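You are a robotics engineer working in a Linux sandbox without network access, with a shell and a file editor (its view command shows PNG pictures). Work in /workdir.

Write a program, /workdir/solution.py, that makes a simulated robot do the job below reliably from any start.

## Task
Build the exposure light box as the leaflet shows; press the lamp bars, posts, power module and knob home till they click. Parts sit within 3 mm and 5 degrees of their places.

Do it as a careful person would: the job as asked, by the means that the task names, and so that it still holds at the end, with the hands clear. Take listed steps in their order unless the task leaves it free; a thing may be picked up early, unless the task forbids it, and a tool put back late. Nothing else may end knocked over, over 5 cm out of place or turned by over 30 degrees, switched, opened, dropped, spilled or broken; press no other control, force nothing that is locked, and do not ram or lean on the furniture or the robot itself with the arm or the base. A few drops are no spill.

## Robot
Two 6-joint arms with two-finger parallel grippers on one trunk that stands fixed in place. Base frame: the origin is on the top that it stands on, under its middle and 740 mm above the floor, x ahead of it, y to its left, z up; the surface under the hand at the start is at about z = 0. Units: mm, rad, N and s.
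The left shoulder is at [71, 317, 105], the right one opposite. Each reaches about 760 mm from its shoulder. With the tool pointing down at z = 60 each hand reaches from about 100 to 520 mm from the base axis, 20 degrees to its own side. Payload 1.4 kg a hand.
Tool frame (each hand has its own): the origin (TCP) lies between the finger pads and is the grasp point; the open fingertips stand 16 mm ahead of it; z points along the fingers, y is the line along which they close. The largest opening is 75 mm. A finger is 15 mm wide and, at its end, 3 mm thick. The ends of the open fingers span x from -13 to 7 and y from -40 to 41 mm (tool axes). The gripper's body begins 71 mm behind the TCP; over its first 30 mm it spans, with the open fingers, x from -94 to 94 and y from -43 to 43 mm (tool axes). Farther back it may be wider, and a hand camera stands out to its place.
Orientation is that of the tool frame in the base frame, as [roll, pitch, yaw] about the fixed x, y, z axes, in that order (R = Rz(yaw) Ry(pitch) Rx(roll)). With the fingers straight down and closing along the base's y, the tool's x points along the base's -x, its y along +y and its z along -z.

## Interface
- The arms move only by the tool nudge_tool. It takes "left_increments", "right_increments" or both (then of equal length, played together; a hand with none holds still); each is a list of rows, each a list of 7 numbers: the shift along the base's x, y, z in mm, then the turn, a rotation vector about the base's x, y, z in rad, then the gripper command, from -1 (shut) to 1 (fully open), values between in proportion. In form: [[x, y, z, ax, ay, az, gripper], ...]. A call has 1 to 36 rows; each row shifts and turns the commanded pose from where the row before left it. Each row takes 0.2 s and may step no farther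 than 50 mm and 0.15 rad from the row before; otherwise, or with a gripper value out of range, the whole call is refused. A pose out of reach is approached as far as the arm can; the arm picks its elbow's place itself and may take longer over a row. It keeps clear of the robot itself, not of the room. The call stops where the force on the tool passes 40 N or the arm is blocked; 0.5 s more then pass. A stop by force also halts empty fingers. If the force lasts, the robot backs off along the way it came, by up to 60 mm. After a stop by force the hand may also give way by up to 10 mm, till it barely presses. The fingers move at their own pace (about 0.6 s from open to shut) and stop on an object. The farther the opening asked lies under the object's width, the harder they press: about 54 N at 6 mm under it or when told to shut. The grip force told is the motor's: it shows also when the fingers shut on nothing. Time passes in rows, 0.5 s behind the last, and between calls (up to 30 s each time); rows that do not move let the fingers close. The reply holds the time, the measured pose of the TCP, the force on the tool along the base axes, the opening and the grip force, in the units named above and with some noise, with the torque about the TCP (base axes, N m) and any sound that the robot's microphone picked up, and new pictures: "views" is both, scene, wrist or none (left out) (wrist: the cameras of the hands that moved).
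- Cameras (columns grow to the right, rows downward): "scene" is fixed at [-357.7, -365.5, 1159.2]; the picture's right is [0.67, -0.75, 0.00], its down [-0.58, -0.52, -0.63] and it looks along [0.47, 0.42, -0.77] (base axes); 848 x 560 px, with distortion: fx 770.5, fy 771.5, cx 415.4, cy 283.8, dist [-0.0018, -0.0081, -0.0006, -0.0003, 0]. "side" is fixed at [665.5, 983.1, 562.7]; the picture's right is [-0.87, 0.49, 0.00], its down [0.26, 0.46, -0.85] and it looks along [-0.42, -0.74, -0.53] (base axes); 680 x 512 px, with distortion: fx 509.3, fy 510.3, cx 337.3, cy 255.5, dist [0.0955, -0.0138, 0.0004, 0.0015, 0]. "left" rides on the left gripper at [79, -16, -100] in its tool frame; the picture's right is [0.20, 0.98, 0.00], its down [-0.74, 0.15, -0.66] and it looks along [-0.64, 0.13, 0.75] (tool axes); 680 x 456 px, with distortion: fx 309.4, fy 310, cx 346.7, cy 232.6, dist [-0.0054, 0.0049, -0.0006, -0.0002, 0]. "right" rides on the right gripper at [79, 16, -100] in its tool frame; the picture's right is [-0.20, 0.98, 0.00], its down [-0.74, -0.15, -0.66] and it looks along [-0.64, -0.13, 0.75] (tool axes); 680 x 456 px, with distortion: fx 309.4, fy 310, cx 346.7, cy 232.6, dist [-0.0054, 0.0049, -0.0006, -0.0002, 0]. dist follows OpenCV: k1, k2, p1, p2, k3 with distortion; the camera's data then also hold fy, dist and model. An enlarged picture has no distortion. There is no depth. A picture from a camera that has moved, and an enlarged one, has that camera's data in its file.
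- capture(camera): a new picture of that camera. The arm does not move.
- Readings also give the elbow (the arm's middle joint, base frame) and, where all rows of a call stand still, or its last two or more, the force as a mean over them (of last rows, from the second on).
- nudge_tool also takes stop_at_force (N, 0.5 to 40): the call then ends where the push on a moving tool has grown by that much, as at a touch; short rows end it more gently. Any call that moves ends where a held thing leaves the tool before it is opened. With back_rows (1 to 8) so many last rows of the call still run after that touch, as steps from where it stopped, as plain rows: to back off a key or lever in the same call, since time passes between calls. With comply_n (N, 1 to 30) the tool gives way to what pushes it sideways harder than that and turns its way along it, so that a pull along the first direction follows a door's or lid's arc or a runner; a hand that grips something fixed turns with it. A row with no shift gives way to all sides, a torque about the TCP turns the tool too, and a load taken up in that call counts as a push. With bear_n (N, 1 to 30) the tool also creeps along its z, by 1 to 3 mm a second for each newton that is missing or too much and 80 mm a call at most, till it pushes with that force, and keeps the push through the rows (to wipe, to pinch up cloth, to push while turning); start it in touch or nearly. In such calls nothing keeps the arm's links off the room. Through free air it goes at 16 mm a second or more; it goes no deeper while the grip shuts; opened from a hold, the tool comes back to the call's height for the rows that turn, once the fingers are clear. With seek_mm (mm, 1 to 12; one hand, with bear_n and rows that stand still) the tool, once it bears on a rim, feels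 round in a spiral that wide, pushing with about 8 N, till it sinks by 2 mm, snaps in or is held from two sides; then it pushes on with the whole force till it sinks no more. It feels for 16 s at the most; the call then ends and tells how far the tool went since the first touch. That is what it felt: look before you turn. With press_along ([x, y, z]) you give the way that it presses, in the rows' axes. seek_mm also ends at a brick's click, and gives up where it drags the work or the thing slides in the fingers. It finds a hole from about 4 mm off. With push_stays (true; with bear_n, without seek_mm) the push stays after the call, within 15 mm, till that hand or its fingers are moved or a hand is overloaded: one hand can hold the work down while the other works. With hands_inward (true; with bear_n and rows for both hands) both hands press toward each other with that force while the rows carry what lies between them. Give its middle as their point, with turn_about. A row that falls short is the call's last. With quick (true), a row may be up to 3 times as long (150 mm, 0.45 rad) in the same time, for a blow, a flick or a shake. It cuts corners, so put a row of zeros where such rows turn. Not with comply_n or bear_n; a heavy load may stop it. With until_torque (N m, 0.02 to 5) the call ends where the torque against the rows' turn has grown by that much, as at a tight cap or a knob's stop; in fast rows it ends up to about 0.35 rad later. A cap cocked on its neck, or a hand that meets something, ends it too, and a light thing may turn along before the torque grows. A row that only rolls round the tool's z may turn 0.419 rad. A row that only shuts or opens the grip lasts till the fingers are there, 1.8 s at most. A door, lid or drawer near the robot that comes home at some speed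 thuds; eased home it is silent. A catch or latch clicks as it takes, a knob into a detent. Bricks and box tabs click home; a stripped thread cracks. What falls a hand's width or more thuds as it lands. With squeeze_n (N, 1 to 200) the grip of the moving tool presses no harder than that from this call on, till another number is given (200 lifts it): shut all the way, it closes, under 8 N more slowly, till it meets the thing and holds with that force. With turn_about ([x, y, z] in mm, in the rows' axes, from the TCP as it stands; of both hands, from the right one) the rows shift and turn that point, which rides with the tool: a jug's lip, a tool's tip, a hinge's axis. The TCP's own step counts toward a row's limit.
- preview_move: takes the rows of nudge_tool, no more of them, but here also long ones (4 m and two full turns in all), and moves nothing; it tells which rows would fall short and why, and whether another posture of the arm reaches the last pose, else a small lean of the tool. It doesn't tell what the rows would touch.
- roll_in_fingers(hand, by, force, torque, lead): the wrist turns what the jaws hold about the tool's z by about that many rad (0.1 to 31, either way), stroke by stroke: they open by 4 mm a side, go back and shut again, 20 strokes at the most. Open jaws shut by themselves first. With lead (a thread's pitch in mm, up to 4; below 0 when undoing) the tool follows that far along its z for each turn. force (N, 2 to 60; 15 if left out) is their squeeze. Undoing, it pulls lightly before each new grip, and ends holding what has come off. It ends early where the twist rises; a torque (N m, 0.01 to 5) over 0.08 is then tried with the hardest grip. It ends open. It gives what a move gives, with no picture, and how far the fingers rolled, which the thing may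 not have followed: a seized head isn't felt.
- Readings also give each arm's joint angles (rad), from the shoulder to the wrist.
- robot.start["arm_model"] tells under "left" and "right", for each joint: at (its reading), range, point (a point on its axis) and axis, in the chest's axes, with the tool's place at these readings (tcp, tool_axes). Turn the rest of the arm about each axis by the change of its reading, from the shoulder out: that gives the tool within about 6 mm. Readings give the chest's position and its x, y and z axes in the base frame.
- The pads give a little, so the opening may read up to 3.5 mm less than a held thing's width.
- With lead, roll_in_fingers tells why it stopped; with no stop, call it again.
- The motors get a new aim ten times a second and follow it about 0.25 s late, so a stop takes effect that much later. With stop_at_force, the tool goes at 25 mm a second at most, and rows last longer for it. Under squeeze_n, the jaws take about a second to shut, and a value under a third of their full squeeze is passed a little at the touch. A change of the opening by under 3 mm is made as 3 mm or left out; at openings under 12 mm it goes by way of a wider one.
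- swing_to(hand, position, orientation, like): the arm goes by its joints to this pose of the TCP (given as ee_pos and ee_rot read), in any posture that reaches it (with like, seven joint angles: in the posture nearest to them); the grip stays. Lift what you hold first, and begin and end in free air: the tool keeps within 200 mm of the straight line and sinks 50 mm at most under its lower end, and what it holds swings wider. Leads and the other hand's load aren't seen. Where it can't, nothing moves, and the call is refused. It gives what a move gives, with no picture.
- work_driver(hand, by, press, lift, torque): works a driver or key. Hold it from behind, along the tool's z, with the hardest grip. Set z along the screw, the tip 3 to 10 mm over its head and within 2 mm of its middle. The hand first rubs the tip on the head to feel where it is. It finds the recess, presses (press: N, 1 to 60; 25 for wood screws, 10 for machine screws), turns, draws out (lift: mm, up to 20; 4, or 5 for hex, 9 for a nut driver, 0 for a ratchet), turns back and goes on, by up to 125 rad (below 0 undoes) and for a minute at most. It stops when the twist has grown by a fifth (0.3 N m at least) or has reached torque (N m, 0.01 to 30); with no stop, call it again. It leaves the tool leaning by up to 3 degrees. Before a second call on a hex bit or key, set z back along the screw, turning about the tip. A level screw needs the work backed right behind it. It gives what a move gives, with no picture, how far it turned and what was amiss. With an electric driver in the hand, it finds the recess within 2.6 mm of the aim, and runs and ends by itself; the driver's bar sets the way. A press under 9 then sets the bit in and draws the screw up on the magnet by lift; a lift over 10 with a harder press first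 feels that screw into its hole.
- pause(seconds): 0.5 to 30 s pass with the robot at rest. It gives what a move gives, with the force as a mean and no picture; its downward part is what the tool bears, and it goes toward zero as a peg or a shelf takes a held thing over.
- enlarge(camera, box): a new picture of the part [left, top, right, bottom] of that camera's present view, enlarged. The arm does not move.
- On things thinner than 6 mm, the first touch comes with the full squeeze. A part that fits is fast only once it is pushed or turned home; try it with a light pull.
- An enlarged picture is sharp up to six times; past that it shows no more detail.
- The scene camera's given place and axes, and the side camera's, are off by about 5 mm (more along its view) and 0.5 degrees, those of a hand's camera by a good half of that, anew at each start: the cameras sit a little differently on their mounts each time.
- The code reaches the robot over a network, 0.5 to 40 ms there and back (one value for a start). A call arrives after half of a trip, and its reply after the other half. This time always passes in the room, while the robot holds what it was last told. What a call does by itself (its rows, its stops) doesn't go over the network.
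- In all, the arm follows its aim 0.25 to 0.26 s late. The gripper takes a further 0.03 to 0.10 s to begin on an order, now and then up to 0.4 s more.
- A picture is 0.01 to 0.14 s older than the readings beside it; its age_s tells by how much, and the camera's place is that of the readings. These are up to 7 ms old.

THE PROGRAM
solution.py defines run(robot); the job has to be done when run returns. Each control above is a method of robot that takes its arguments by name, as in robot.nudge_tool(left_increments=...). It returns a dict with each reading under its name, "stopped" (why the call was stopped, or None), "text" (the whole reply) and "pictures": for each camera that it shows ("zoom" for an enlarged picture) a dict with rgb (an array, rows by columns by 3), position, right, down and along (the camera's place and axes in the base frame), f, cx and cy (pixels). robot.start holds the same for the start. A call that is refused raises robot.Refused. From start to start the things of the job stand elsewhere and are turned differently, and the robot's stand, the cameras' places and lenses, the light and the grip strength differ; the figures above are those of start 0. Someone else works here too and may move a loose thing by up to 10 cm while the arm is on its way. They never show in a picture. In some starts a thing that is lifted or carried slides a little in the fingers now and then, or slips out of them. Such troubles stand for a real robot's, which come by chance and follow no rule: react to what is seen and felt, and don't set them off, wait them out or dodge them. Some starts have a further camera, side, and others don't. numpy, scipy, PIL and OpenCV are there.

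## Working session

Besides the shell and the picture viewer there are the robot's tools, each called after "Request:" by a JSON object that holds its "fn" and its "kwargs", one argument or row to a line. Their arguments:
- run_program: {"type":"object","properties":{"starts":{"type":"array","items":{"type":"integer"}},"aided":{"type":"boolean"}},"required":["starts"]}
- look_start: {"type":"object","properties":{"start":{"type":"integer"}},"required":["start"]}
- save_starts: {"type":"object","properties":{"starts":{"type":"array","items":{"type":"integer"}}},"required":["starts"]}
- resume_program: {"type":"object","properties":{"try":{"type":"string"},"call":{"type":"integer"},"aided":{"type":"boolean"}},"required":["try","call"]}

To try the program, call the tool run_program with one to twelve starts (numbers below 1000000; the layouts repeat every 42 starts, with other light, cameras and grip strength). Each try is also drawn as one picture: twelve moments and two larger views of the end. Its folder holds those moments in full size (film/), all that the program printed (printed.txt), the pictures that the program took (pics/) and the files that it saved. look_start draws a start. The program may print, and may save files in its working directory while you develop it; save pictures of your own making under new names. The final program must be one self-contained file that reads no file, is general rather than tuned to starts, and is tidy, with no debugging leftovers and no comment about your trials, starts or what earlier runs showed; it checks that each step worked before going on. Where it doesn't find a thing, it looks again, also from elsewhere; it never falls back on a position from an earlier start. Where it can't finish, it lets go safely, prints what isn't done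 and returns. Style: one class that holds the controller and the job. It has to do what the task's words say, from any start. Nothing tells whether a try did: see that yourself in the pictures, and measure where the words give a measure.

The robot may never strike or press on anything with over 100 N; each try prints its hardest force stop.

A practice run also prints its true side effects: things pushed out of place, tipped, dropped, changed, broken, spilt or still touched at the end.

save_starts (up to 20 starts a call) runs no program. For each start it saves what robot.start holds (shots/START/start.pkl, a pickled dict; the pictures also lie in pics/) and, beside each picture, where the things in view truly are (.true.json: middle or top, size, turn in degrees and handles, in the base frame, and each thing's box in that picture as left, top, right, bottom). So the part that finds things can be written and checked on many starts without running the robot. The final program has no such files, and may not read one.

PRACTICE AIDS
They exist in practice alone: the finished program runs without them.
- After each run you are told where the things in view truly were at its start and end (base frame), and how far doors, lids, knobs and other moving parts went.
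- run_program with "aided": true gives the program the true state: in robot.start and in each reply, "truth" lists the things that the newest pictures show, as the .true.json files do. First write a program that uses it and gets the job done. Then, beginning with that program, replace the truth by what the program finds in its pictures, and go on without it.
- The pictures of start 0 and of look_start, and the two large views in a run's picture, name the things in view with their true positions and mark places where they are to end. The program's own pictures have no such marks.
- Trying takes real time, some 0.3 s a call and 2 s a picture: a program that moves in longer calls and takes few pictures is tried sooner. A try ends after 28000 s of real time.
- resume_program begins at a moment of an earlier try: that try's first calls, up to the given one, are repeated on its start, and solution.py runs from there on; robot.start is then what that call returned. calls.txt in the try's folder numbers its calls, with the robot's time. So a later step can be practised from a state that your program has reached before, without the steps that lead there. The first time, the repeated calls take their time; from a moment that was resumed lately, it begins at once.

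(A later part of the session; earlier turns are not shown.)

```bash
cd /workdir && cat src/c_kit.py src/d_vision.py src/e_search.py
```

```text
# ---------------------------------------------------------------- the kit
# Kit axes: the origin is on the table under the middle of the box, x runs along the lamp slots, y to the back.

MAT_TOP, PLATE_TOP, POST_TOP = 9.0, 33.0, 93.0
MAT = solid(0, -68.5, 0, MAT_TOP, 890, 333)
TABLE = solid(0, -100, -40, 0, 1500, 800)
SLOTS = (54, 18, -18, -54)
CORNERS = ((-105, 80), (105, 80), (-105, -80), (105, -80))
POCKET, SHAFT = (-55, -120), (70, -120)
LEAFLET = (pose((0, 115, 0), rot(EX * -0.52)), np.array([solid(0, 40, 0, 300, 420, 80)]))
POST_PITCH, WALL_PITCH = 55, 34
PLATE = solid(0, -25, 0, PLATE_TOP, 240, 240)
BACK_WALL = solid(0, 340, 0, 1500, 3000, 100)
MAST = np.array([solid(0, 0, 0, 45, 88, 56), solid(0, 0, 0, 45, 56, 88), solid(0, 0, 0, 100, 68, 68),
                 solid(-100, 0, 100, 900, 250, 50), solid(-100, 0, 560, 900, 250, 160)])


def plate_shape():
    top = rim(0, -25, PLATE_TOP, 240, 240, tone=DARKER, step=4)
    edges = [top[0], top[1], top[3]] + rim(*POCKET, PLATE_TOP, 71.9, 29.6, wall=-1, tone=DARKER)
    for y in SLOTS:
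        edges += rim(0, y, PLATE_TOP, 152, 17.8, wall=-1, tone=DARKER, step=4)
        for x in (-64, 64):
            edges += rim(x, y, PLATE_TOP - 4.4, 8, 8, wall=0, tone=DARKER, step=1.5)
    for x, y in CORNERS:
        edges += rim(x, y, PLATE_TOP, 11, 11, wall=-1, tone=DARKER, step=2)
    boxes = [solid(0, y, MAT_TOP, PLATE_TOP, 240, 18) for y in (-72, -36, 0, 36, 72)]
    boxes += [solid(x, -25, MAT_TOP, PLATE_TOP, 44, 240) for x in (-98, 98)]
    return shape(edges, boxes + [solid(0, -25, MAT_TOP, 28, 240, 240)], [('white', solid(0, -25, 30, 34, 240, 240))])


def bar_shape():
    edges, body = block(0, 0, 0, 15, 150, 16), solid(0, 0, 0, 15, 150, 16)
    for k in range(-3, 4):
        edges += rim(21 * k, 0, 16, 6.1, 6.1, tone=DARKER, step=1.5, trim=0.7)
    return shape(edges, [body], [('purple', body)])


def module_shape():
    edges, body = block(0, 0, 0, 24, 70, 28, step=2), solid(0, 0, 0, 24, 70, 28)
    for k in range(-4, 5):
        edges += rim(6 * k, 0, 24, 2.35, 20.3, wall=0, tone=DARKER, step=4, trim=0.6)
    return shape(edges, [body], [('green', body)])


def knob_shape():
    edges = ring(0, 0, 0, 15, up=-1) + ring(0, 0, 19.5, 13.85) + barrel(0, 0, 0, 15, 15)
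    edges += ring(0, 0, 0, 3.4, wall=-1, up=-1, tone=DARKER)
    boxes = [solid(0, 0, 0, 19.5, 19.5, 19.5), solid(0, 0, 0, 19, 26, 9), solid(0, 0, 0, 19, 9, 26)]
    return shape(edges, boxes, [('red', solid(0, 0, 0, 19.5, 23, 23))])


def post_shape():
    edges = barrel(0, 0, 73, 78, 3, step=1.2) + ring(0, 0, 81.2, 1.8) + block(0, 0, 0, 12, 10, 10, step=2)[4:]
    boxes = [solid(0, 0, 0, 12, 10, 10), solid(0, 0, 12, 72, 8, 8), solid(0, 0, 72, 81, 4.4, 4.4)]
    for i, j in itertools.product((-6.375, 6.375), repeat=2):
        edges += block(i, j, 12, 72, 7.25, 7.25, step=2.2)
        boxes.append(solid(i, j, 12, 72, 7.25, 7.25))
    return shape(edges, boxes, [('metal', solid(0, 0, 12, 72, 20, 20))])


def wall_shape(length, colour):
    body = solid(0, 0, 0, 59, length, 4)
    return shape(block(0, 0, 0, 59, length, 4, step=2.5, trim=0.6), [body], [(colour, body)])


def glass_shape():
    edges = block(0, 0, 0, 15.5, 230, 180, step=4) + rim(0, 0, 15.5, 192.1, 142.2, wall=-1, step=4)
    edges += rim(0, 0, 3, 192.1, 142.2, wall=-1, step=12)
    for x, y in CORNERS:
        edges += ring(x, y, 15.5, 3.8, wall=-1, tone=DARKER)
    boxes = [solid(0, y, 0, 15.5, 230, 19) for y in (-80.5, 80.5)]
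    boxes += [solid(x, 0, 0, 15.5, 19, 180) for x in (-105.5, 105.5)]
    return shape(edges, boxes, [('grey', box) for box in boxes])


def lid_shape():
    edges = block(0, 0, 6, 14, 189, 139) + block(0, 0, 14, 37.4, 69.3, 13.4, step=2, trim=3)
    handle = solid(0, 0, 14, 37.4, 69.3, 13.4)
    return shape(edges, [solid(0, 0, 0, 14, 189, 139), handle],
                 [('wood', solid(0, 0, 10, 14, 189, 139)), ('black', handle)])


def ramp(value, low, high):
    return np.clip((value - low) / (high - low), 0, 1)


def colour_share(name, rgb):
    """How much colours, with the plate's white at 1, look like the named one (0 to 1)."""
    r, g, b = np.moveaxis(np.log(rgb + 0.03), -1, 0)
    if name == 'purple':
        return ramp(b - g, 0.15, 0.35) * ramp(r - g, 0.0, 0.12)
    if name == 'green':
        return ramp(g - r, 0.2, 0.4) * ramp(g - b, 0.1, 0.3) * (0.4 + 0.6 * ramp((g - b) - 0.5 * (g - r), -0.05, 0.08))
    if name == 'red':
        return ramp(r - g, 0.5, 0.8) * ramp(g - b, 0.55, 0.3) * ramp(r - b, 0.3, 0.6)
    if name == 'orange':
        return ramp(r - g, 0.3, 0.5) * ramp(g - b, 0.35, 0.65)
    if name == 'wood':
        return ramp(r - b, 0.15, 0.3) * ramp(r - g, 0.55, 0.4) * ramp(r - g, -0.02, 0.06)
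    grey = ramp(np.maximum(np.abs(r - g), np.abs(b - g)), 0.3, 0.15)
    if name == 'white':
        return grey * ramp(g, -0.65, -0.35)
    if name == 'black':
        return grey * ramp(g, -0.7, -1.0) * ramp(r + b - 2 * g, -0.16, -0.03)
    if name == 'grey':
        return grey * ramp(g, -1.5, -1.1) * ramp(g, 0.05, -0.1) * ramp(r + b - 2 * g, -0.1, -0.02)
    return ramp(np.maximum(np.abs(r - g), np.abs(b - g)), 0.5, 0.3) * ramp(g, -2.2, -1.5) * ramp(r - g, -0.15, -0.05)


# ---------------------------------------------------------------- the gripper

FINGER_Z = (-62, -50, -38, -25, 0, 16)
FINGER_BACK = (-94, -94, -65, -45, -21, -7)
FINGER_THICK = (23, 23, 17.5, 12.5, 6.5, 3)
FINGER_FRONT, FULL_OPEN = 6.5, 75.0
PAD = np.array([0.0, 0.0, 11.0])


def hand_balls():
    """The gripper as balls in tool axes: x, y, z, radius, and how each moves with half of the opening."""
    balls = []
    for z in (14.5, 10, 4, -4, -14, -26, -40, -54):
        back, r = np.interp(z, FINGER_Z, FINGER_BACK), np.interp(z, FINGER_Z, FINGER_THICK) / 2
        for x, side in itertools.product(np.linspace(back + r, FINGER_FRONT - r, 3 if z > -20 else 4), (-1, 1)):
            balls.append((x, side * r, z, r, side))
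    balls += [(x, y, -76, 14, 0) for x in (-83, -57, -31, -5) for y in (-32, 0, 32)]
    balls += [(-44, 0, z, 32, 0) for z in (-108, -138, -168)] + [(-82, 0, -100, 17, 0)]
    return np.array(balls + [(x, 0, -117, 15, 0) for x in (10, 35, 60)] + [(88, y, -110, 17, 0) for y in (-17, 17)])


HAND = hand_balls()
HAND_CORE = np.flatnonzero(HAND[:, 3] > 6).tolist() + [0, 1, 4, 5]
ARM_BALLS = ([(0, (0, 0, 30), 50), (1, (0, 0, 0), 52)] + [(1, (0, 0, z), 40) for z in (60, 110, 160, 210)]
             + [(2, (0, 0, 0), 56), (2, (45, 0, 45), 88)] + [(2, (x, 0, 56), 42) for x in (145, 195, 245)]
             + [(3, (35, 0, 45), 36), (3, (72, 0, 68), 42)])


def robot_balls(hand, q, opening):
    """Middles and radii of the balls that cover an arm (first those of the gripper), and the tool's pose."""
    places, turns, T = chain(hand, q)
    local = HAND[:, :3] + np.outer(HAND[:, 4], EY) * opening / 2
    arm = np.stack([places[..., j, :] + turns[..., j, :, :] @ np.array(at, float) for j, at, _ in ARM_BALLS], -2)
    middles = np.concatenate([local @ np.swapaxes(T[..., :3, :3], -1, -2) + T[..., None, :3, 3], arm], -2)
    return middles, np.r_[HAND[:, 3], [b[2] for b in ARM_BALLS]], T


def finger_boxes(opening):
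    """The fingers as stacks of boxes in tool axes."""
    z = np.array([16, 11, 5, -2, -10, -20, -32, -45, -62])
    back, thick = (np.interp((z[1:] + z[:-1]) / 2 - 1, FINGER_Z, v) for v in (FINGER_BACK, FINGER_THICK))
    return np.array([solid((b + FINGER_FRONT) / 2, side * (opening + t + 0.6) / 2, low, high + 0.6,
                           FINGER_FRONT - b + 2, t + 1)
                     for side in (-1, 1) for b, t, low, high in zip(back, thick, z[1:], z)])


def grasps_on(hull, box, axis, spots, weight=0.0, lean=np.pi, penalty=0.0):
    """Ways to pinch a box of a part across one axis, with the pads' ends at the given spots."""
    box, close = np.array(box), np.eye(3)[axis]
    pad = np.array([(x, 0, z) for z in np.arange(-9, 16, 2.0) for x in np.arange(-20.5, FINGER_FRONT, 2.0)
                    if x > np.interp(z, FINGER_Z, FINGER_BACK)])
    body = HAND[HAND[:, 2] < -50]
    found = []
    for spot, angle, side in itertools.product(spots, np.radians(np.arange(-170, 181, 10)), (1, -1)):
        z = rot(close * angle) @ (-EZ if axis < 2 else EY)
        R = np.array([np.cross(close * side, z), close * side, z]).T
        G = pose(np.array(spot) - R @ PAD, R)
        touch = carry(G, pad)[box_distance(carry(G, pad), box) < 0]
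        if abs(angle) > lean or len(touch) < 14:
            continue
        if min((box_distance(carry(G, body[:, :3]), b) - body[:, 3]).min() for b in hull) > 3:
            lever = touch.mean(0) - box[:3]
            cost = 25 / len(touch) + 0.7 * angle ** 2 * (axis < 2) + weight * np.hypot(*lever[:2]) + penalty
            found.append(np.r_[G.ravel(), 2 * box[3 + axis], cost])
    return found


def kind(name, form, seats, entry, clicks, grasps, hull=None, turns=2, rests=(), play=1.0):
    """A sort of part. entry: how far it goes into its seat; turns: its symmetry; rests: how else it can lie."""
    hull = form.boxes if hull is None else np.array(hull)
    g = np.array([row for how in grasps for row in grasps_on(hull, *how)])
    return Record(name=name, form=form, seats=[flat(*s) for s in seats], entry=entry, clicks=clicks,
                  hull=hull, skin=skin(hull), middle=(skin(hull).min(0) + skin(hull).max(0)) / 2, play=play,
                  grasps=g[:, :16].reshape(-1, 4, 4), widths=g[:, 16], costs=g[:, 17],
                  turns=[flat(0, 0, 0, 2 * np.pi * k / turns) for k in range(turns)],
                  rests=[np.eye(3)] + [rot(EX * np.pi / 2 * k) for k in rests])


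def kit_kinds():
    """The parts in the leaflet's order."""
    bar, module, glass, lid = bar_shape(), module_shape(), glass_shape(), lid_shape()
    knob, post = solid(0, 0, 0, 20, 30, 30), solid(0, 0, 12, 72, 20, 20)
    along = lambda xs, zs, y=0: [(x, y, z) for x in xs for z in zs]

    def wall(name, length, colour, seats):
        form = wall_shape(length, colour)
        spots = along(np.linspace(-1, 1, 7) * (length / 2 - 28), (41, 51))
        return kind(name, form, seats, 60, False, [(form.boxes[0], 1, spots, 0.006, 1.45)],
                    rests=(1,), play=0.75)

    return [
        kind('lamp bar', bar, [(0, y, PLATE_TOP - 5) for y in SLOTS], 5, True,
             [(bar.boxes[0], 1, along((-44, -22, 0, 22, 44), (11.5, 13, 14.5)), 0.02),
              (bar.boxes[0], 2, [(0, -5, 7.5), (0, 5, 7.5)], 0, np.pi, 1)], rests=(1, 2)),
        kind('power module', module, [(*POCKET, PLATE_TOP - 5)], 5, True,
             [(module.boxes[0], 1, along((-12, 0, 12), (14, 17)), 0.03),
              (module.boxes[0], 2, [(0, -7, 12), (0, 7, 12)], 0, np.pi, 1)], rests=(1, 2)),
        kind('timer knob', knob_shape(), [(*SHAFT, PLATE_TOP)], 14, True,
             [(knob, 1, along((0,), (9, 11.5)))], hull=[solid(0, 0, 0, 20, 29, 29)], turns=24, rests=(1, 2)),
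        kind('corner post', post_shape(), [(x, y, PLATE_TOP - 12) for x, y in CORNERS], 12, True,
             [(post, 1, along((0,), (40, 50, 60)))], turns=4, rests=(1,), play=0.5,
             hull=[post, solid(0, 0, 0, 12, 10, 10), solid(0, 0, 72, 81, 6, 6)]),
        wall('long wall', 200, 'black', [(0, y, PLATE_TOP) for y in (80, -80)]),
        wall('short wall', 150, 'orange', [(x, 0, PLATE_TOP, np.pi / 2) for x in (-105, 105)]),
        kind('glass top', glass, [(0, 0, POST_TOP)], 9, False,
             [(glass.boxes[0], 1, along((-60, -30, 0, 30, 60), (12.5, 14, 15.5), -80.5), 0.04, 1.3),
              (glass.boxes[2], 0, [(-105.5, y, z) for y in (-40, -20, 0, 20, 40) for z in (12.5, 14, 15.5)],
               0.04, 1.3, 1)], hull=[*glass.boxes, solid(0, 0, 0, 6, 192, 142)], play=1.5),
        kind('pressure lid', lid, [(0, 0, POST_TOP + 6)], 10, False,
             [(lid.boxes[1], 1, along((-18, 0, 18), (24, 28)), 0.03, 1.3)], play=1.5),
    ]
# ---------------------------------------------------------------- pictures


def shot_of(picture):
    """A picture with its camera's data and its colour gradients."""
    axes = np.array([picture[k] for k in ('right', 'down', 'along')], float).T
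    image = cv2.GaussianBlur(np.asarray(picture['rgb'], np.float32), (0, 0), 0.8)
    dist = picture.get('dist')
    shot = Record(pose=pose(picture['position'], Rotation.from_matrix(axes).as_matrix()), image=image,
                  focal=np.array([picture['f'], picture.get('fy') or picture['f']]),
                  centre=np.array([picture['cx'], picture['cy']]) - 0.5,
                  dist=np.zeros(5) if dist is None else np.array(dist, float),
                  size=np.array(image.shape[1::-1]), hidden=np.zeros(image.shape[:2], np.uint8), bodies=[],
                  gx=cv2.Sobel(image, cv2.CV_32F, 1, 0, scale=0.125), gy=cv2.Sobel(image, cv2.CV_32F, 0, 1, scale=0.125))
    shot.noise = max(0.35, float(np.percentile(np.linalg.norm(shot.gx[::3, ::3], axis=2), 40)))
    shot.white = np.percentile(image[::4, ::4], 95, axis=(0, 1)).astype(np.float32) + 1
    return shot


def project(shot, P):
    """Pixels of points in the camera's axes."""
    xy = P[..., :2] / np.maximum(P[..., 2:], 1.0)
    x, y = np.clip(xy[..., 0], -2, 2), np.clip(xy[..., 1], -2, 2)
    k1, k2, p1, p2, k3 = shot.dist
    r = np.minimum(x * x + y * y, 2.2)
    bend = np.stack([2 * p1 * x * y + p2 * (r + 2 * x * x), 2 * p2 * x * y + p1 * (r + 2 * y * y)], -1)
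    return (xy * (1 + r * (k1 + r * (k2 + r * k3)))[..., None] + bend) * shot.focal + shot.centre


def sample(image, uv, mode=cv2.INTER_LINEAR):
    """The image's values at pixels uv (rows, columns, 2)."""
    return cv2.remap(image, np.ascontiguousarray(np.clip(uv, -9999, 9999), np.float32), None, mode)


def in_view(shot, P, border=4, cover=2):
    """Which points, in the camera's axes, lie in the picture and aren't behind an arm (2) or also a finger (1)."""
    uv = project(shot, P)
    ok = (P[..., 2] > 25) & (uv >= border).all(-1) & (uv < shot.size - border - 1).all(-1)
    px = np.where(ok[..., None], uv + 0.5, 0).astype(int)
    return ok & (shot.hidden[px[..., 1], px[..., 0]] < cover)


def blocked(eye, P, bodies, shrink=0.25):
    """Which lines of sight from eye to the points P pass through bodies, given as (pose, boxes)."""
    hit = np.zeros(len(P), bool)
    for T, boxes in bodies:
        back = inv(T)
        o = carry(back, eye)
        d = carry(back, P) - o
        d = 1 / np.where(np.abs(d) < 1e-9, 1e-9, d)[:, None]
        mid, half = (boxes[:, :3] - o) * d, (boxes[:, 3:] - shrink) * np.abs(d)
        near, far = (mid - half).max(-1), (mid + half).min(-1)
        hit |= ((near < far) & (far > 0) & (near < 1)).any(-1)
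    return hit


def showing(shot, form, T, bodies=()):
    """Indices of the edge points of a shape at pose T that the picture should show."""
    eye = shot.pose[:3, 3]
    sight = unit(carry(inv(T), eye) - form.points)
    a, b = (sight * form.face).sum(1), (sight * form.other).sum(1)
    outline = (a * b < 0) & ((np.maximum(a, b) > 0.03) | form.smooth)
    crease = (np.minimum(a, b) >= 0) & (np.maximum(a, b) > 0.15) & ~form.smooth
    ok = (outline | crease) & (np.abs((sight * form.along).sum(1)) < 0.97)
    ok &= in_view(shot, carry(inv(shot.pose) @ T, form.points))
    i = np.flatnonzero(ok)
    return i[~blocked(eye, carry(T, form.points[i]), [(T, form.boxes), *shot.bodies, *bodies])]


def drawn(shot, form, index, T):
    """Pixels and picture normals of edge points, for the shape's pose T in the camera's axes."""
    P = carry(T, form.points[index])
    uv = project(shot, P)
    t = unit(project(shot, P + 0.2 * form.along[index] @ T[:3, :3].T) - uv)
    return uv, np.c_[-t[:, 1], t[:, 0]]


def match_edges(shot, form, index, T, reach):
    """For each edge point, the best picture edge within reach pixels across it: pixel, normal and weight."""
    uv, normal = drawn(shot, form, index, T)
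    steps = np.arange(-np.ceil(reach) - 1, np.ceil(reach) + 2)
    at = uv[:, None] + steps[:, None] * normal[:, None]
    gx, gy = sample(shot.gx, at, cv2.INTER_CUBIC), sample(shot.gy, at, cv2.INTER_CUBIC)
    nx, ny = normal[:, :1, None], normal[:, 1:, None]
    across, along = gx * nx + gy * ny, gy * nx - gx * ny
    tone = form.tone[index]
    strength = np.where(tone.any(1)[:, None], (across * tone[:, None]).sum(2), np.linalg.norm(across, axis=2))
    clean = np.maximum(strength - 1.2 * np.linalg.norm(along, axis=2) - 1.2 * shot.noise, 0)
    clean = (clean / (clean + 4 * shot.noise + 2))[:, 1:-1]
    low, mid, high = strength[:, :-2], strength[:, 1:-1], strength[:, 2:]
    clean *= (mid >= low) & (mid > high)
    k = (clean * np.exp(-0.7 * (steps[1:-1] / reach) ** 2)).argmax(1)
    i = np.arange(len(k))
    offset = steps[k + 1] + np.clip(0.5 * (high - low)[i, k] / np.maximum((2 * mid - low - high)[i, k], 1e-6), -1, 1)
    spacing = np.linalg.norm(np.diff(uv, axis=0), axis=1)
    spacing = np.minimum(np.r_[spacing, 9], np.r_[9, spacing])
    return uv + offset[:, None] * normal, normal, clean[i, k], np.minimum(spacing / 5, 1)


def fit_edges(views, spread, reaches, x=None):
    """Fits unknowns x, of the given spread about zero, so that shapes lie on the edges in pictures.

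    A view is (shot, shape, index of showing points, function from x to the shape's pose in the camera's axes).
    Gives x, its covariance, and for each view the share of its points that found an edge.
    """
    spread = np.asarray(spread, float)
    prior = np.diag(spread ** -2) if spread.ndim == 1 else inv(spread)
    x = np.zeros(len(prior)) if x is None else np.array(x, float)
    used = [v for v in views if len(v[2]) > 1]
    information = prior
    for reach in reaches if used else ():
        found = [match_edges(shot, form, index, place(x), reach) for shot, form, index, place in used]
        target, normal, quality, room = (np.concatenate(k) for k in zip(*found))

        def miss(x):
            uv = [project(shot, carry(place(x), form.points[index])) for shot, form, index, place in used]
            return ((np.vstack(uv) - target) * normal).sum(1)

        r = miss(x)
        J = np.stack([(miss(x + d) - r) / 1e-4 for d in np.eye(len(x)) * 1e-4], 1)
        step = np.zeros(len(x))
        for scale in np.geomspace(reach, max(0.5, reach / 6), 5):
            w = quality * room / (1 + ((r + J @ step) / scale) ** 2) ** 2 / max(1.0, reach / 3) ** 2
            information = J.T @ (J * w[:, None]) + prior
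            step = -np.linalg.solve(information, J.T @ (w * r) + prior @ x)
        x = x + step
    return x, inv(information), [support(shot, form, index, place(x)) for shot, form, index, place in views]


def support(shot, form, index, T, slack=1.2):
    """The share of a shape's showing edges that the picture bears out."""
    if len(index) < 2:
        return 0.0
    target, _, quality, room = match_edges(shot, form, index, T, slack + 0.5)
    off = np.linalg.norm(target - drawn(shot, form, index, T)[0], axis=1)
    return float((np.minimum(quality * 4, 1) / (1 + (off / slack) ** 4) * room).sum() / (room.sum() + 1))


def plan_view(shots, middle, half, cell):
    """The pictures laid over each other as seen from above.

    Gives the cells' places as complex numbers, and a function of a height and a colour's name (or 'edge')
    that tells the spectrum of how much of it is there. An edge's direction counts twice in its phase.
    """
    counts = [fft.next_fast_len(int(2 * h / cell)) for h in half]
    x, y = np.meshgrid(*[(c + (np.arange(n) - n / 2) * cell).astype(np.float32) for c, n in zip(middle, counts)])

    @functools.lru_cache(2)
    def slices(z):
        found = []
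        for shot in shots:
            P = carry(inv(shot.pose), np.dstack([x, y, 0 * x + z])).astype(np.float32)
            seen = cv2.erode(in_view(shot, P, cover=1).astype(np.uint8), np.ones((3, 3)))
            if seen.any():
                far = np.linalg.norm(P, axis=2)
                fineness = shot.focal[0] / far
                image = cv2.GaussianBlur(shot.image, (0, 0), max(0.3, 0.3 * cell * np.median(fineness[seen > 0])))
                weight = seen * (max(shot.pose[2, 3] - z, 1) / far) ** 2 * np.minimum(fineness, 1)
                found.append((sample(image, project(shot, P)) / shot.white, weight.astype(np.float32)))
        return found

    @functools.lru_cache(None)
    def layer(z, what):
        total, weights = np.zeros(x.shape, np.complex64), 0.03
        for rgb, weight in slices(z):
            if what == 'edge':
                tone = np.log(rgb + 0.08)
                slope = (cv2.Scharr(tone, -1, 1, 0) + 1j * cv2.Scharr(tone, -1, 0, 1)) / 32
                value = -(slope ** 2).sum(2) / ((np.abs(slope) ** 2).sum(2) + 0.008)
            else:
                value = colour_share(what, rgb)
            total, weights = total + value * weight, weights + weight
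        return fft.fft2((total / weights).astype(np.complex64))

    return Record(places=x + 1j * y, layer=layer, cell=cell)


def probes(form, T, cell):
    """What a plan view shows of a shape at pose T: for each height and layer, places and their weights."""
    R, spot = T[:3, :3], lambda P: P[:, 0] + 1j * P[:, 1]
    P, along = carry(T, form.points), form.along @ R.T
    spacing = np.linalg.norm(np.diff(P, axis=0), axis=1)
    length = np.minimum(np.r_[spacing, 4], np.r_[4, spacing])
    length *= (np.maximum(form.face @ R[2], form.other @ R[2]) > 0.7) & (np.abs(along[:, 2]) < 0.7) & ~form.smooth
    level = np.round(P[:, 2] / 4) * 4
    found = [(z, 'edge', spot(P[level == z]), (spot(along).conj() ** 2 * length / length.sum())[level == z])
             for z in np.unique(level) if length[level == z].sum() > 0.12 * length.sum()]
    for colour in dict(form.paints):
        boxes = [box for name, box in form.paints if name == colour]
        low, high = np.percentile(carry(T, skin(boxes, 999)), (0, 100), axis=0)
        z = np.round((0.25 * low[2] + 0.75 * high[2]) / 4) * 4
        grid = np.mgrid[low[0] - 12:high[0] + 12:cell / 2, low[1] - 12:high[1] + 12:cell / 2].reshape(2, -1).T
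        local = carry(inv(T), np.c_[grid, np.full(len(grid), (low[2] + high[2]) / 2)])
        away = np.min([box_distance(local, box) for box in boxes], 0)
        inside, around = away < 0, (away > 4) & (away < 12)
        weight = (inside / inside.sum() - 0.6 * around / around.sum()) / len(dict(form.paints))
        found.append((z, colour, spot(grid)[inside | around], weight[inside | around]))
    return sorted(found, key=lambda probe: probe[0])


def sweep(plan, form, T, count, span=2 * np.pi):
    """The likeliest poses, with their scores, of a shape that lies as at T but shifted and turned on the table."""
    wanted, size = probes(form, T, plan.cell), plan.places.shape
    radius = np.linalg.norm(carry(T, form.points)[:, :2], axis=1).max()
    best, turn = np.full(size, -9.0), np.zeros(size)
    n = int(span * radius / (1.6 * plan.cell)) + 1
    for yaw in (np.arange(n) - (n - 1) / 2) * span / n:
        total = 0
        for z, what, at, weight in wanted:
            p = -at * np.exp(1j * yaw) / plan.cell
            kernel = np.zeros(size, np.complex64)
            np.add.at(kernel, (np.round(p.imag).astype(int) % size[0], np.round(p.real).astype(int) % size[1]),
                      (weight * (np.exp(-2j * yaw) if what == 'edge' else 1)).astype(np.complex64))
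            total = total + fft.fft2(kernel) * plan.layer(z, what)
        score = fft.ifft2(total).real
        turn[score > best] = yaw
        best = np.maximum(best, score)
    peaks = np.flatnonzero(best >= cv2.dilate(best, np.ones((5, 5))))
    return [(best.flat[i], flat(plan.places.flat[i].real, plan.places.flat[i].imag, 0, turn.flat[i]) @ T)
            for i in peaks[np.argsort(-best.flat[peaks])[:count]]]
```

```bash
cd /workdir && cat src/m_class.py src/n_look.py
```

```text
# ---------------------------------------------------------------- the controller and the job


class LightBoxBuilder:
    """Drives the two arms and builds the box. Poses are in kit axes, and joints are true ones unless called read."""

    def __init__(self, robot):
        self.robot = robot
        self.random = np.random.default_rng(1)
        self.plate, self.kinds = plate_shape(), kit_kinds()
        self.stand = np.eye(4)
        self.fixtures = [(np.eye(4), np.array([solid(0, 0, -40, 80, 3000, 3000), solid(800, 0, 0, 270, 600, 3000)]))]
        self.parts, self.sightings, self.heard = [], [], ''
        self.arms = {hand: Record(name=hand, error=np.zeros(24), stand=np.eye(4), band=FRICTION_LAG.copy(), bias=np.zeros(6),
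                                  way=np.zeros(6), grip=1.0, part=None, hold=None) for hand in SIDE}
        self.absorb(robot.start)
        self.cameras = {name: shot_of(picture) for name, picture in robot.start['pictures'].items()}
        for name, camera in self.cameras.items():
            camera.mount = inv(self.arms[name].read_pose) @ camera.pose if name in SIDE else camera.pose
        for arm in self.arms.values():
            arm.aim = arm.read.copy()

    # ------------------------------------------------------------ readings

    def absorb(self, reply):
        """Takes in a reply. The tool's pose is read more finely than the joints, so it refines them."""
        weight = np.r_[[15.0] * 3, [2000.0] * 3]
        for hand, arm in self.arms.items():
            arm.read_pose = pose(reply[hand + '_ee_pos'], Rotation.from_euler('xyz', reply[hand + '_ee_rot']).as_matrix())
            q = joints_of(hand, reply[hand + '_joint angles'])
            J = jacobian(hand, q) * weight[:, None]
            miss = motion(tool_pose(hand, q), arm.read_pose) * weight
            arm.read = q + np.linalg.solve(J.T @ J + np.eye(6) * 700 ** 2, J.T @ miss)
            arm.force, arm.opening = np.array(reply[hand + '_ft_force']), reply[hand + '_opening']
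        self.heard += reply['text']

    def joints(self, arm):
        return true_joints(arm.read, arm.error)

    def tool(self, arm, q=None):
        return arm.stand @ tool_pose(arm.name, self.joints(arm) if q is None else q)

    def solve(self, arm, T):
        """Joints for tool poses, and their room to the limits."""
        q, room = solve_arm(arm.name, inv(arm.stand) @ T)
        read = q - arm.error[:6]
        return q, np.minimum(room, np.minimum(read - JOINT_LOW, JOINT_HIGH - read).min(-1))

    def other(self, arm):
        return next(a for a in self.arms.values() if a is not arm)

    # ------------------------------------------------------------ moving

    def send(self, arm, aims, **how):
        """Plays joint commands as rows of tool increments. Gives the reason if the robot stopped them."""
        rows, last = [], arm.aim
        for aim in np.clip(aims, JOINT_LOW, JOINT_HIGH):
            d = motion(tool_pose(arm.name, last), tool_pose(arm.name, aim))
            n = int(max(np.linalg.norm(d[:3]) / 49, np.linalg.norm(d[3:]) / 0.148)) + 1
            rows += [np.r_[d / n, arm.grip].tolist()] * n
            last = aim
        arm.aim = last
        for i in range(0, len(rows), 36):
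            reply = self.robot.nudge_tool(**{arm.name + '_increments': rows[i:i + 36]}, **how)
            self.absorb(reply)
            stopped = reply['stopped'] or next((v for k, v in reply.items() if 'out of reach' in k), None)
            if stopped:
                arm.aim, arm.bias, arm.way = arm.read.copy(), np.zeros(6), np.zeros(6)
                return stopped
        return None

    def follow(self, arm, path, rest=1, free=True):
        """Goes along joints given row by row, leading each joint by its friction. In free air, learns that lead."""
        goals, aims, way, last = read_joints(np.asarray(path), arm.error), [], arm.way, arm.read
        for goal in goals:
            moving = np.abs(goal - last) > 3e-4
            way, last = np.where(moving, np.sign(goal - last), way), np.where(moving, goal, last)
            aims.append(last + arm.bias + way * arm.band)
        stopped = self.send(arm, aims + aims[-1:] * rest)
        if stopped:
            raise RuntimeError(f'the {arm.name} arm was stopped: {stopped}')
        if free:
            short = np.clip(last - arm.read, -0.04, 0.04)
            band = np.clip(arm.band + np.clip(0.25 * way * short, -0.001, 0.001) * (way * arm.way < 0), 0.001, 0.05)
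            arm.bias, arm.band = arm.bias + short - way * (band - arm.band), band
        arm.way = way

    def straight(self, arm, T, pace=20, **how):
        """Moves the tool in a straight line."""
        start = self.tool(arm)
        d = gap(start, T)
        n = int(np.linalg.norm(d[:3]) / 8 + np.linalg.norm(d[3:]) / 0.05) + 1
        q, room = self.solve(arm, np.array([nudged(start, d * k / n) for k in range(1, n + 1)]))
        if room.min() < -0.06:
            raise RuntimeError(f'a pose is out of reach of the {arm.name} arm')
        self.follow(arm, paced(arm.name, [self.joints(arm), *q], pace), **how)

    def settle(self, arm, T, within=0.4, tries=6):
        """Brings the tool to a pose in free air, as exactly as asked."""
        for _ in range(tries):
            d = gap(self.tool(arm), T)
            if max(np.linalg.norm(d[:3]), 80 * np.linalg.norm(d[3:])) < within:
                return
            self.straight(arm, T)

    def fingers(self, arm, opening, rows=3, **how):
        arm.grip = float(np.clip(2 * opening / FULL_OPEN - 1, -1, 1))
        self.send(arm, [arm.aim] * rows, **how)

    # ------------------------------------------------------------ keeping clear

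    def bodies(self, *without):
        """All that stands about, as (pose, boxes)."""
        lying = [(p.pose, p.kind.hull) for p in self.parts if p.pose is not None and not any(p is w for w in without)]
        return [*self.fixtures, (self.stand, MAST), *lying]

    def balls(self, arm, q=None, opening=None):
        middles, radii, T = robot_balls(arm.name, self.joints(arm) if q is None else q,
                                        arm.opening if opening is None else opening)
        return carry(arm.stand, middles), radii, arm.stand @ T

    def clearance(self, arm, q, opening, bodies, load=None, alone=False):
        """For each row of joints, the least distance of the arm and its load (points in tool axes) from anything."""
        P, r, T = self.balls(arm, q, opening)
        foot = slice(len(HAND), len(HAND) + 6)
        room = ball_distance(P[:, HAND_CORE], r[HAND_CORE], P[:, foot], r[foot]) - 5
        Q, s, _ = self.balls(self.other(arm), parked(self.other(arm).name) if alone else None)
        near = np.r_[HAND_CORE, len(HAND):len(s)]
        moving = np.r_[:len(HAND), len(HAND) + 2:len(r)]
        P, r = P[:, moving], r[moving]
        if load is not None:
            P = np.concatenate([P, load @ np.swapaxes(T[:, :3, :3], 1, 2) + T[:, None, :3, 3]], 1)
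            r = np.r_[r, np.ones(len(load))]
        return np.min([room, ball_distance(P, r, Q[near], s[near]) - 5, body_distance(P, r, bodies)], 0)

    def route(self, arm, goal):
        """A clear path by the joints to the goal, as its corners."""
        start, bodies = self.joints(arm), self.bodies(arm.part)
        load = None if arm.part is None else carry(arm.hold, arm.part.kind.skin)
        check = lambda q: self.clearance(arm, q, arm.opening, bodies, load)
        ends = check(np.array([start, goal])) - 2
        paths = [[start, goal]]
        for scale in np.geomspace(0.1, 0.9, 240):
            detour = self.random.normal(size=(2, 6)) * (0.4, 0.5, 0.5, 0.5, 0.4, 0.4) - (0, 1, 0.2, 0, 0, 0)
            via = start + np.outer(np.sort(self.random.beta(0.5, 0.5, 2)), goal - start) + scale * detour
            paths.append([start, *np.clip(via, JOINT_LOW + 0.15, JOINT_HIGH - 0.1), goal])
        paths.sort(key=lambda corners: np.linalg.norm(np.diff(corners, axis=0), axis=1).sum())
        for margin, corners in itertools.product((25, 12, 4), paths if ends[1] > -2 else ()):
            q = np.vstack([np.linspace(a, b, int(np.abs(b - a).max() / 0.04) + 2) for a, b in zip(corners, corners[1:])])
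            gone = np.abs(q[:, None] - np.array([start, goal])).max(2)
            need = np.minimum((np.minimum(ends, margin) + 4 * margin * gone).min(1), margin)
            if (check(q[2::5]) > need[2::5]).all() and (check(q) > need).all():
                return corners
        raise RuntimeError(f'no clear way for the {arm.name} arm')

    def travel(self, arm, goal, rest=1):
        """Takes the arm to the given joints round all things, after moving the other arm off if need be."""
        for last in (False, True):
            try:
                return self.follow(arm, paced(arm.name, self.route(arm, goal), 44 if arm.part is None else 34), rest)
            except RuntimeError as trouble:
                trace('travel:', trouble)
                if last or not any(word in str(trouble) for word in ('no clear way', 'would meet')):
                    raise
                self.park(self.other(arm))

    def park(self, arm, *swing):
        goal = parked(arm.name, *swing)
        if np.abs(goal - self.joints(arm)).max() > 0.1:
            self.follow(arm, paced(arm.name, self.route(arm, goal), 44))

    # ------------------------------------------------------------ looking

    def eye(self, name, q=None):
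        """The pose of a camera."""
        if name not in SIDE:
            return self.stand @ self.cameras[name].mount
        return self.tool(self.arms[name], q) @ nudged(self.cameras[name].mount, self.arms[name].error[12:18])

    def mask(self, shot, name, depth=np.inf):
        """Notes in a shot what the robot hides, as far as it is nearer than depth."""
        shot.hidden[:], shot.bodies = 0, []
        for arm in self.arms.values():
            P, r, T = self.balls(arm)
            boxes = finger_boxes(arm.opening)
            shot.bodies.append((T, boxes))
            for finger in np.split(boxes, 2):
                corners = carry(inv(shot.pose) @ T, skin(finger, 999, 1.5))
                if corners[:, 2].min() > 5:
                    cv2.fillConvexPoly(shot.hidden, cv2.convexHull(project(shot, corners).astype(np.int32)), 1)
            P = carry(inv(shot.pose), P)
            solid_part = np.r_[HAND[:, 4] == 0, np.ones(len(r) - len(HAND), bool)]
            for i in np.flatnonzero(solid_part & (P[:, 2] > 1.5 * r + 10) & (P[:, 2] < depth + r)
                                    & (np.abs(P[:, :2]).max(1) < 2 * P[:, 2])):
                size = int(shot.focal[0] * (r[i] + 3) / P[i, 2])
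                cv2.circle(shot.hidden, project(shot, P[i]).astype(int).tolist(), size, 2, -1)

    def picture(self, name, around=None):
        """A new shot, enlarged to the given points if they take up little of the view."""
        camera, eye, depth, box = self.cameras[name], self.eye(name), np.inf, None
        if around is not None:
            P = carry(inv(eye), around)
            uv, depth = np.clip(project(camera, P), 0, camera.size), P[:, 2].mean()
            half = camera.size / 2 * max((np.ptp(uv, axis=0) / camera.size).max(), 1 / 5)
            middle = np.clip((uv.min(0) + uv.max(0)) / 2, half, camera.size - half)
            if half[0] < 0.4 * camera.size[0]:
                box = np.r_[middle - half, middle + half].round().astype(int).tolist()
        if box:
            shot = shot_of(self.robot.enlarge(camera=name, box=box)['pictures']['zoom'])
        else:
            shot = shot_of(self.robot.capture(camera=name)['pictures'][name])
        shot.name, shot.pose, shot.white = name, eye, camera.white
        self.mask(shot, name, depth)
        return shot

    def fit_plate(self, shot, T):
        """Fits the plate from a guess. Gives the fit's support, the pose as seen, and that pose's covariance."""
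        scale = shot.focal[0] / np.linalg.norm(shot.pose[:3, 3] - T[:3, 3])
        for reaches in (np.maximum(np.array([14, 9, 5, 3]) * scale, 2.5), (3, 2, 2)):
            C = inv(shot.pose) @ T
            view = (shot, self.plate, showing(shot, self.plate, T), lambda x: nudged(C, x))
            x, covariance, (share,) = fit_edges([view], (25, 25, 25, 0.06, 0.06, 0.08), reaches)
            T = nudged(T, x)
        return Record(share=share * min(1, len(view[2]) / len(self.plate.points) / 0.6), pose=T, covariance=covariance)

    def locate_plate(self, shot, middle=(0, -25), half=(280, 280), span=0.4):
        """The best fit of the plate anywhere in a part of the table."""
        plan = plan_view([shot], middle, half, 5)
        best = self.fit_plate(shot, np.eye(4))
        for height in (0, 20, -20, None):
            if best.share < 0.92:
                guesses = ([best.pose @ pose(EY * y) for y in (-36, 36, -72, 72)] if height is None else
                           [T for _, T in sweep(plan, self.plate, pose(EZ * height), 3, span)])
                best = max([best] + [self.fit_plate(shot, T) for T in guesses], key=lambda fit: fit.share)
        return best

    def balance(self, shot, T):
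        """Takes the plate's top as the camera's white."""
        P = carry(inv(shot.pose) @ T, skin([solid(x, -25, PLATE_TOP, PLATE_TOP, 10, 220) for x in (-88, 88)], 10))
        P = P[in_view(shot, P, cover=1)]
        if len(P):
            shot.white[:] = np.percentile(sample(shot.image, project(shot, P)[None])[0], 65, axis=0)

    def find_plate(self):
        """Finds the base plate roughly, from any camera, and sets the kit's axes by it."""
        def fits():
            for swings in SWINGS:
                for arm, swing in zip(self.arms.values(), swings):
                    arm.grip = -0.7
                    self.park(arm, swing)
                for name in sorted(self.cameras, key=lambda n: n in SIDE):
                    yield self.locate_plate(self.picture(name), (450, 0), (480, 800), 2 * np.pi)

        found = next((fit for fit in fits() if fit.share > 0.72), None)
        if found is None:
            raise RuntimeError('the base plate was not found')
        self.stand = inv(flat(*found.pose[:2, 3], 0, heading(found.pose)))
        for arm in self.arms.values():
            arm.stand = self.stand
        self.fixtures = [(np.eye(4), np.array([box])) for box in (TABLE, MAT, BACK_WALL, PLATE)] + [LEAFLET]

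    def vantage(self, arm, points, worth, room=30):
        """The clear posture from which the hand's camera sees the points best, and how good it is.

        worth gives that from the postures, from which points each sees, and from the lines of sight to them.
        """
        camera, now = self.cameras[arm.name], self.joints(arm)
        camera.pose = self.eye(arm.name)
        self.mask(camera, arm.name, 150)
        toward = carry(inv(arm.stand), points) - ARM_FOOT[arm.name]
        q = self.random.uniform((-0.7, -0.8, -0.9, 0.2, -0.9, -1.8), (0.7, 1.2, 1.0, 1.42, 0.9, 1.8), (6000, 6))
        q[:, 0] = np.clip(q[:, 0] + self.random.choice(np.arctan2(toward[:, 1], toward[:, 0]), len(q)), -2.2, 2.2)
        C = self.eye(arm.name, q).astype(np.float32)
        sight = points.astype(np.float32) - C[:, None, :3, 3]
        score = worth(q, in_view(camera, sight @ C[:, :3, :3], 15, 1), sight)
        best = np.argsort(-score * np.exp(-0.08 * np.abs(q - now).max(1)))[:250]
        clear = self.clearance(arm, q[best], arm.opening, self.bodies(), alone=True) > room
        return (q[best[clear][0]], score[best[clear][0]]) if clear.any() else (now, 0.0)

    def sight_plate(self, arm):
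        """Looks at the plate from a posture unlike the earlier ones, and refits the arms' errors. Gives the shot."""
        before = [s.read for s in self.sightings if s.arm is arm]
        spots = skin([solid(0, -25, PLATE_TOP, PLATE_TOP, 270, 270)], 70)[::2]

        def worth(q, seen, sight):
            far = np.linalg.norm(sight.mean(1), axis=1)
            novel = np.min([np.linalg.norm((q - b) * (1, 1, 1, 1.5, 1.5, 0.7), axis=1) for b in before] or [1], 0)
            return seen.mean(1) ** 3 * -sight[:, 0, 2] / far / np.maximum(far, 300) * np.minimum(novel, 2.0) ** 1.5

        self.travel(arm, self.vantage(arm, spots, worth, 45)[0], rest=2)
        shot = self.picture(arm.name, spots * (1.25, 1.25, 1) if len(before) > 1 else None)
        fit = self.locate_plate(shot)
        share, T, covariance = fit.share, fit.pose, fit.covariance
        trace('sight', arm.name, share, gap(np.eye(4), T) * [1, 1, 1, 57, 57, 57], arm.read)
        if share < 0.78:
            return None
        self.balance(shot, T)
        shot.pose = inv(T) @ shot.pose
        lever = np.stack([gap(shot.pose, nudged(np.eye(4), d) @ shot.pose) / 1e-4 for d in np.eye(6) * 1e-4], 1)
        doubt = lever @ covariance @ lever.T * 0.3 + np.diag(np.r_[[0.4] * 3, [0.002] * 3] ** 2)
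        self.sightings.append(Record(arm=arm, read=arm.read, eye=shot.pose, weight=inv(np.linalg.cholesky(doubt))))
        self.refit(arm)
        return shot

    def refit(self, arm):
        """Fits the errors of an arm to all its sightings of the plate."""
        own = [s for s in self.sightings if s.arm is arm]
        foot = pose(ARM_FOOT[arm.name])
        stand = lambda error: nudged(self.stand @ foot, error[18:]) @ inv(foot)

        def misses(u):
            error = u * ARM_SPREAD
            tools = stand(error) @ tool_pose(arm.name, true_joints(np.array([s.read for s in own]), error))
            off = gap(np.array([s.eye for s in own]), tools @ nudged(self.cameras[arm.name].mount, error[12:18]))
            return np.concatenate([u] + [s.weight @ d for s, d in zip(own, off)])

        fit = least_squares(misses, arm.error / ARM_SPREAD, loss='soft_l1', f_scale=2.5, max_nfev=25)
        arm.error = fit.x * ARM_SPREAD
        arm.stand = stand(arm.error)
        trace('  refit rms', np.sqrt(np.mean(fit.fun[24:] ** 2)))

    def calibrate(self):
        """Learns where the hands and all cameras truly are against the plate. Gives the shots taken."""
        shots = []
        for arm in sorted(self.arms.values(), key=lambda a: np.linalg.norm(carry(self.stand, ARM_FOOT[a.name]))):
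            good = (shot for shot in (self.sight_plate(arm) for _ in range(14)) if shot)
            own = list(itertools.islice(good, 8))
            if len(own) < 4:
                raise RuntimeError(f'the {arm.name} camera does not make out the plate')
            shots += own
            trace(arm.name, np.degrees(arm.error[:6]), np.degrees(arm.error[6:12]), arm.error[12:15], np.degrees(arm.error[15:18]), arm.error[18:21], np.degrees(arm.error[21:]), 'band', arm.band * 1000)
            self.park(arm)
        waiting = [name for name in self.cameras if name not in SIDE]
        for swings in SWINGS[:3]:
            for arm, swing in zip(self.arms.values(), swings if waiting else ()):
                self.park(arm, swing)
            for name in list(waiting):
                shot = self.picture(name, skin([PLATE], 999, 50))
                fit = self.locate_plate(shot, span=0.05)
                trace(name, fit.share, gap(np.eye(4), fit.pose) * [1, 1, 1, 57, 57, 57])
                if fit.share > 0.78:
                    self.balance(shot, fit.pose)
                    self.cameras[name].mount = inv(fit.pose @ self.stand) @ shot.pose
                    waiting.remove(name)
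        for name in waiting:
            del self.cameras[name]
        return shots

    def scan(self, shots, points, most):
        """Adds shots from the hands until the points on the table have all been seen well."""
        def quality(seen, sight):
            far = np.linalg.norm(sight, axis=-1)
            return seen * (sight[..., 2] / far) ** 2 * np.minimum(400 / far, 1.2)

        def lacking():
            got = sum(quality(in_view(s, carry(inv(s.pose), points), cover=1), points - s.pose[:3, 3]) for s in shots)
            return np.exp(-2.0 * got) * np.ones(len(points))

        for _ in range(most):
            need = lacking()
            worth = lambda q, seen, sight: (1 - np.exp(-2.0 * quality(seen, sight))) @ need / len(points)
            (q, gain), arm = max(((self.vantage(arm, points, worth, 45), arm) for arm in self.arms.values()
                                  if arm.part is None), key=lambda option: option[0][1])
            trace('scan', arm.name, gain, need.mean(), need.max())
            if gain < 0.02:
                break
            self.park(self.other(arm))
            self.travel(arm, q, rest=2)
            shots.append(self.picture(arm.name))
        return shots

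    def overview(self):
        """Enlarged shots of the whole table from the fixed cameras."""
        tiles = [skin([solid(x, -170, 0, 0, 460, 600)], 999) for x in (-400, 0, 400)]
        return [self.picture(name, tile) for name in self.cameras if name not in SIDE for tile in tiles]

    def table_points(self):
        """Points over the part of the table that the arms can reach."""
        P = skin([solid(0, -170, 0, 0, 1400, 600)], 60)[::2]
        far = np.min([np.linalg.norm(P - carry(self.stand, foot), axis=1) for foot in ARM_FOOT.values()], 0)
        return P[(far < 740) & (far > 90) & (box_distance(P, np.array(PLATE)) > 1)]
```

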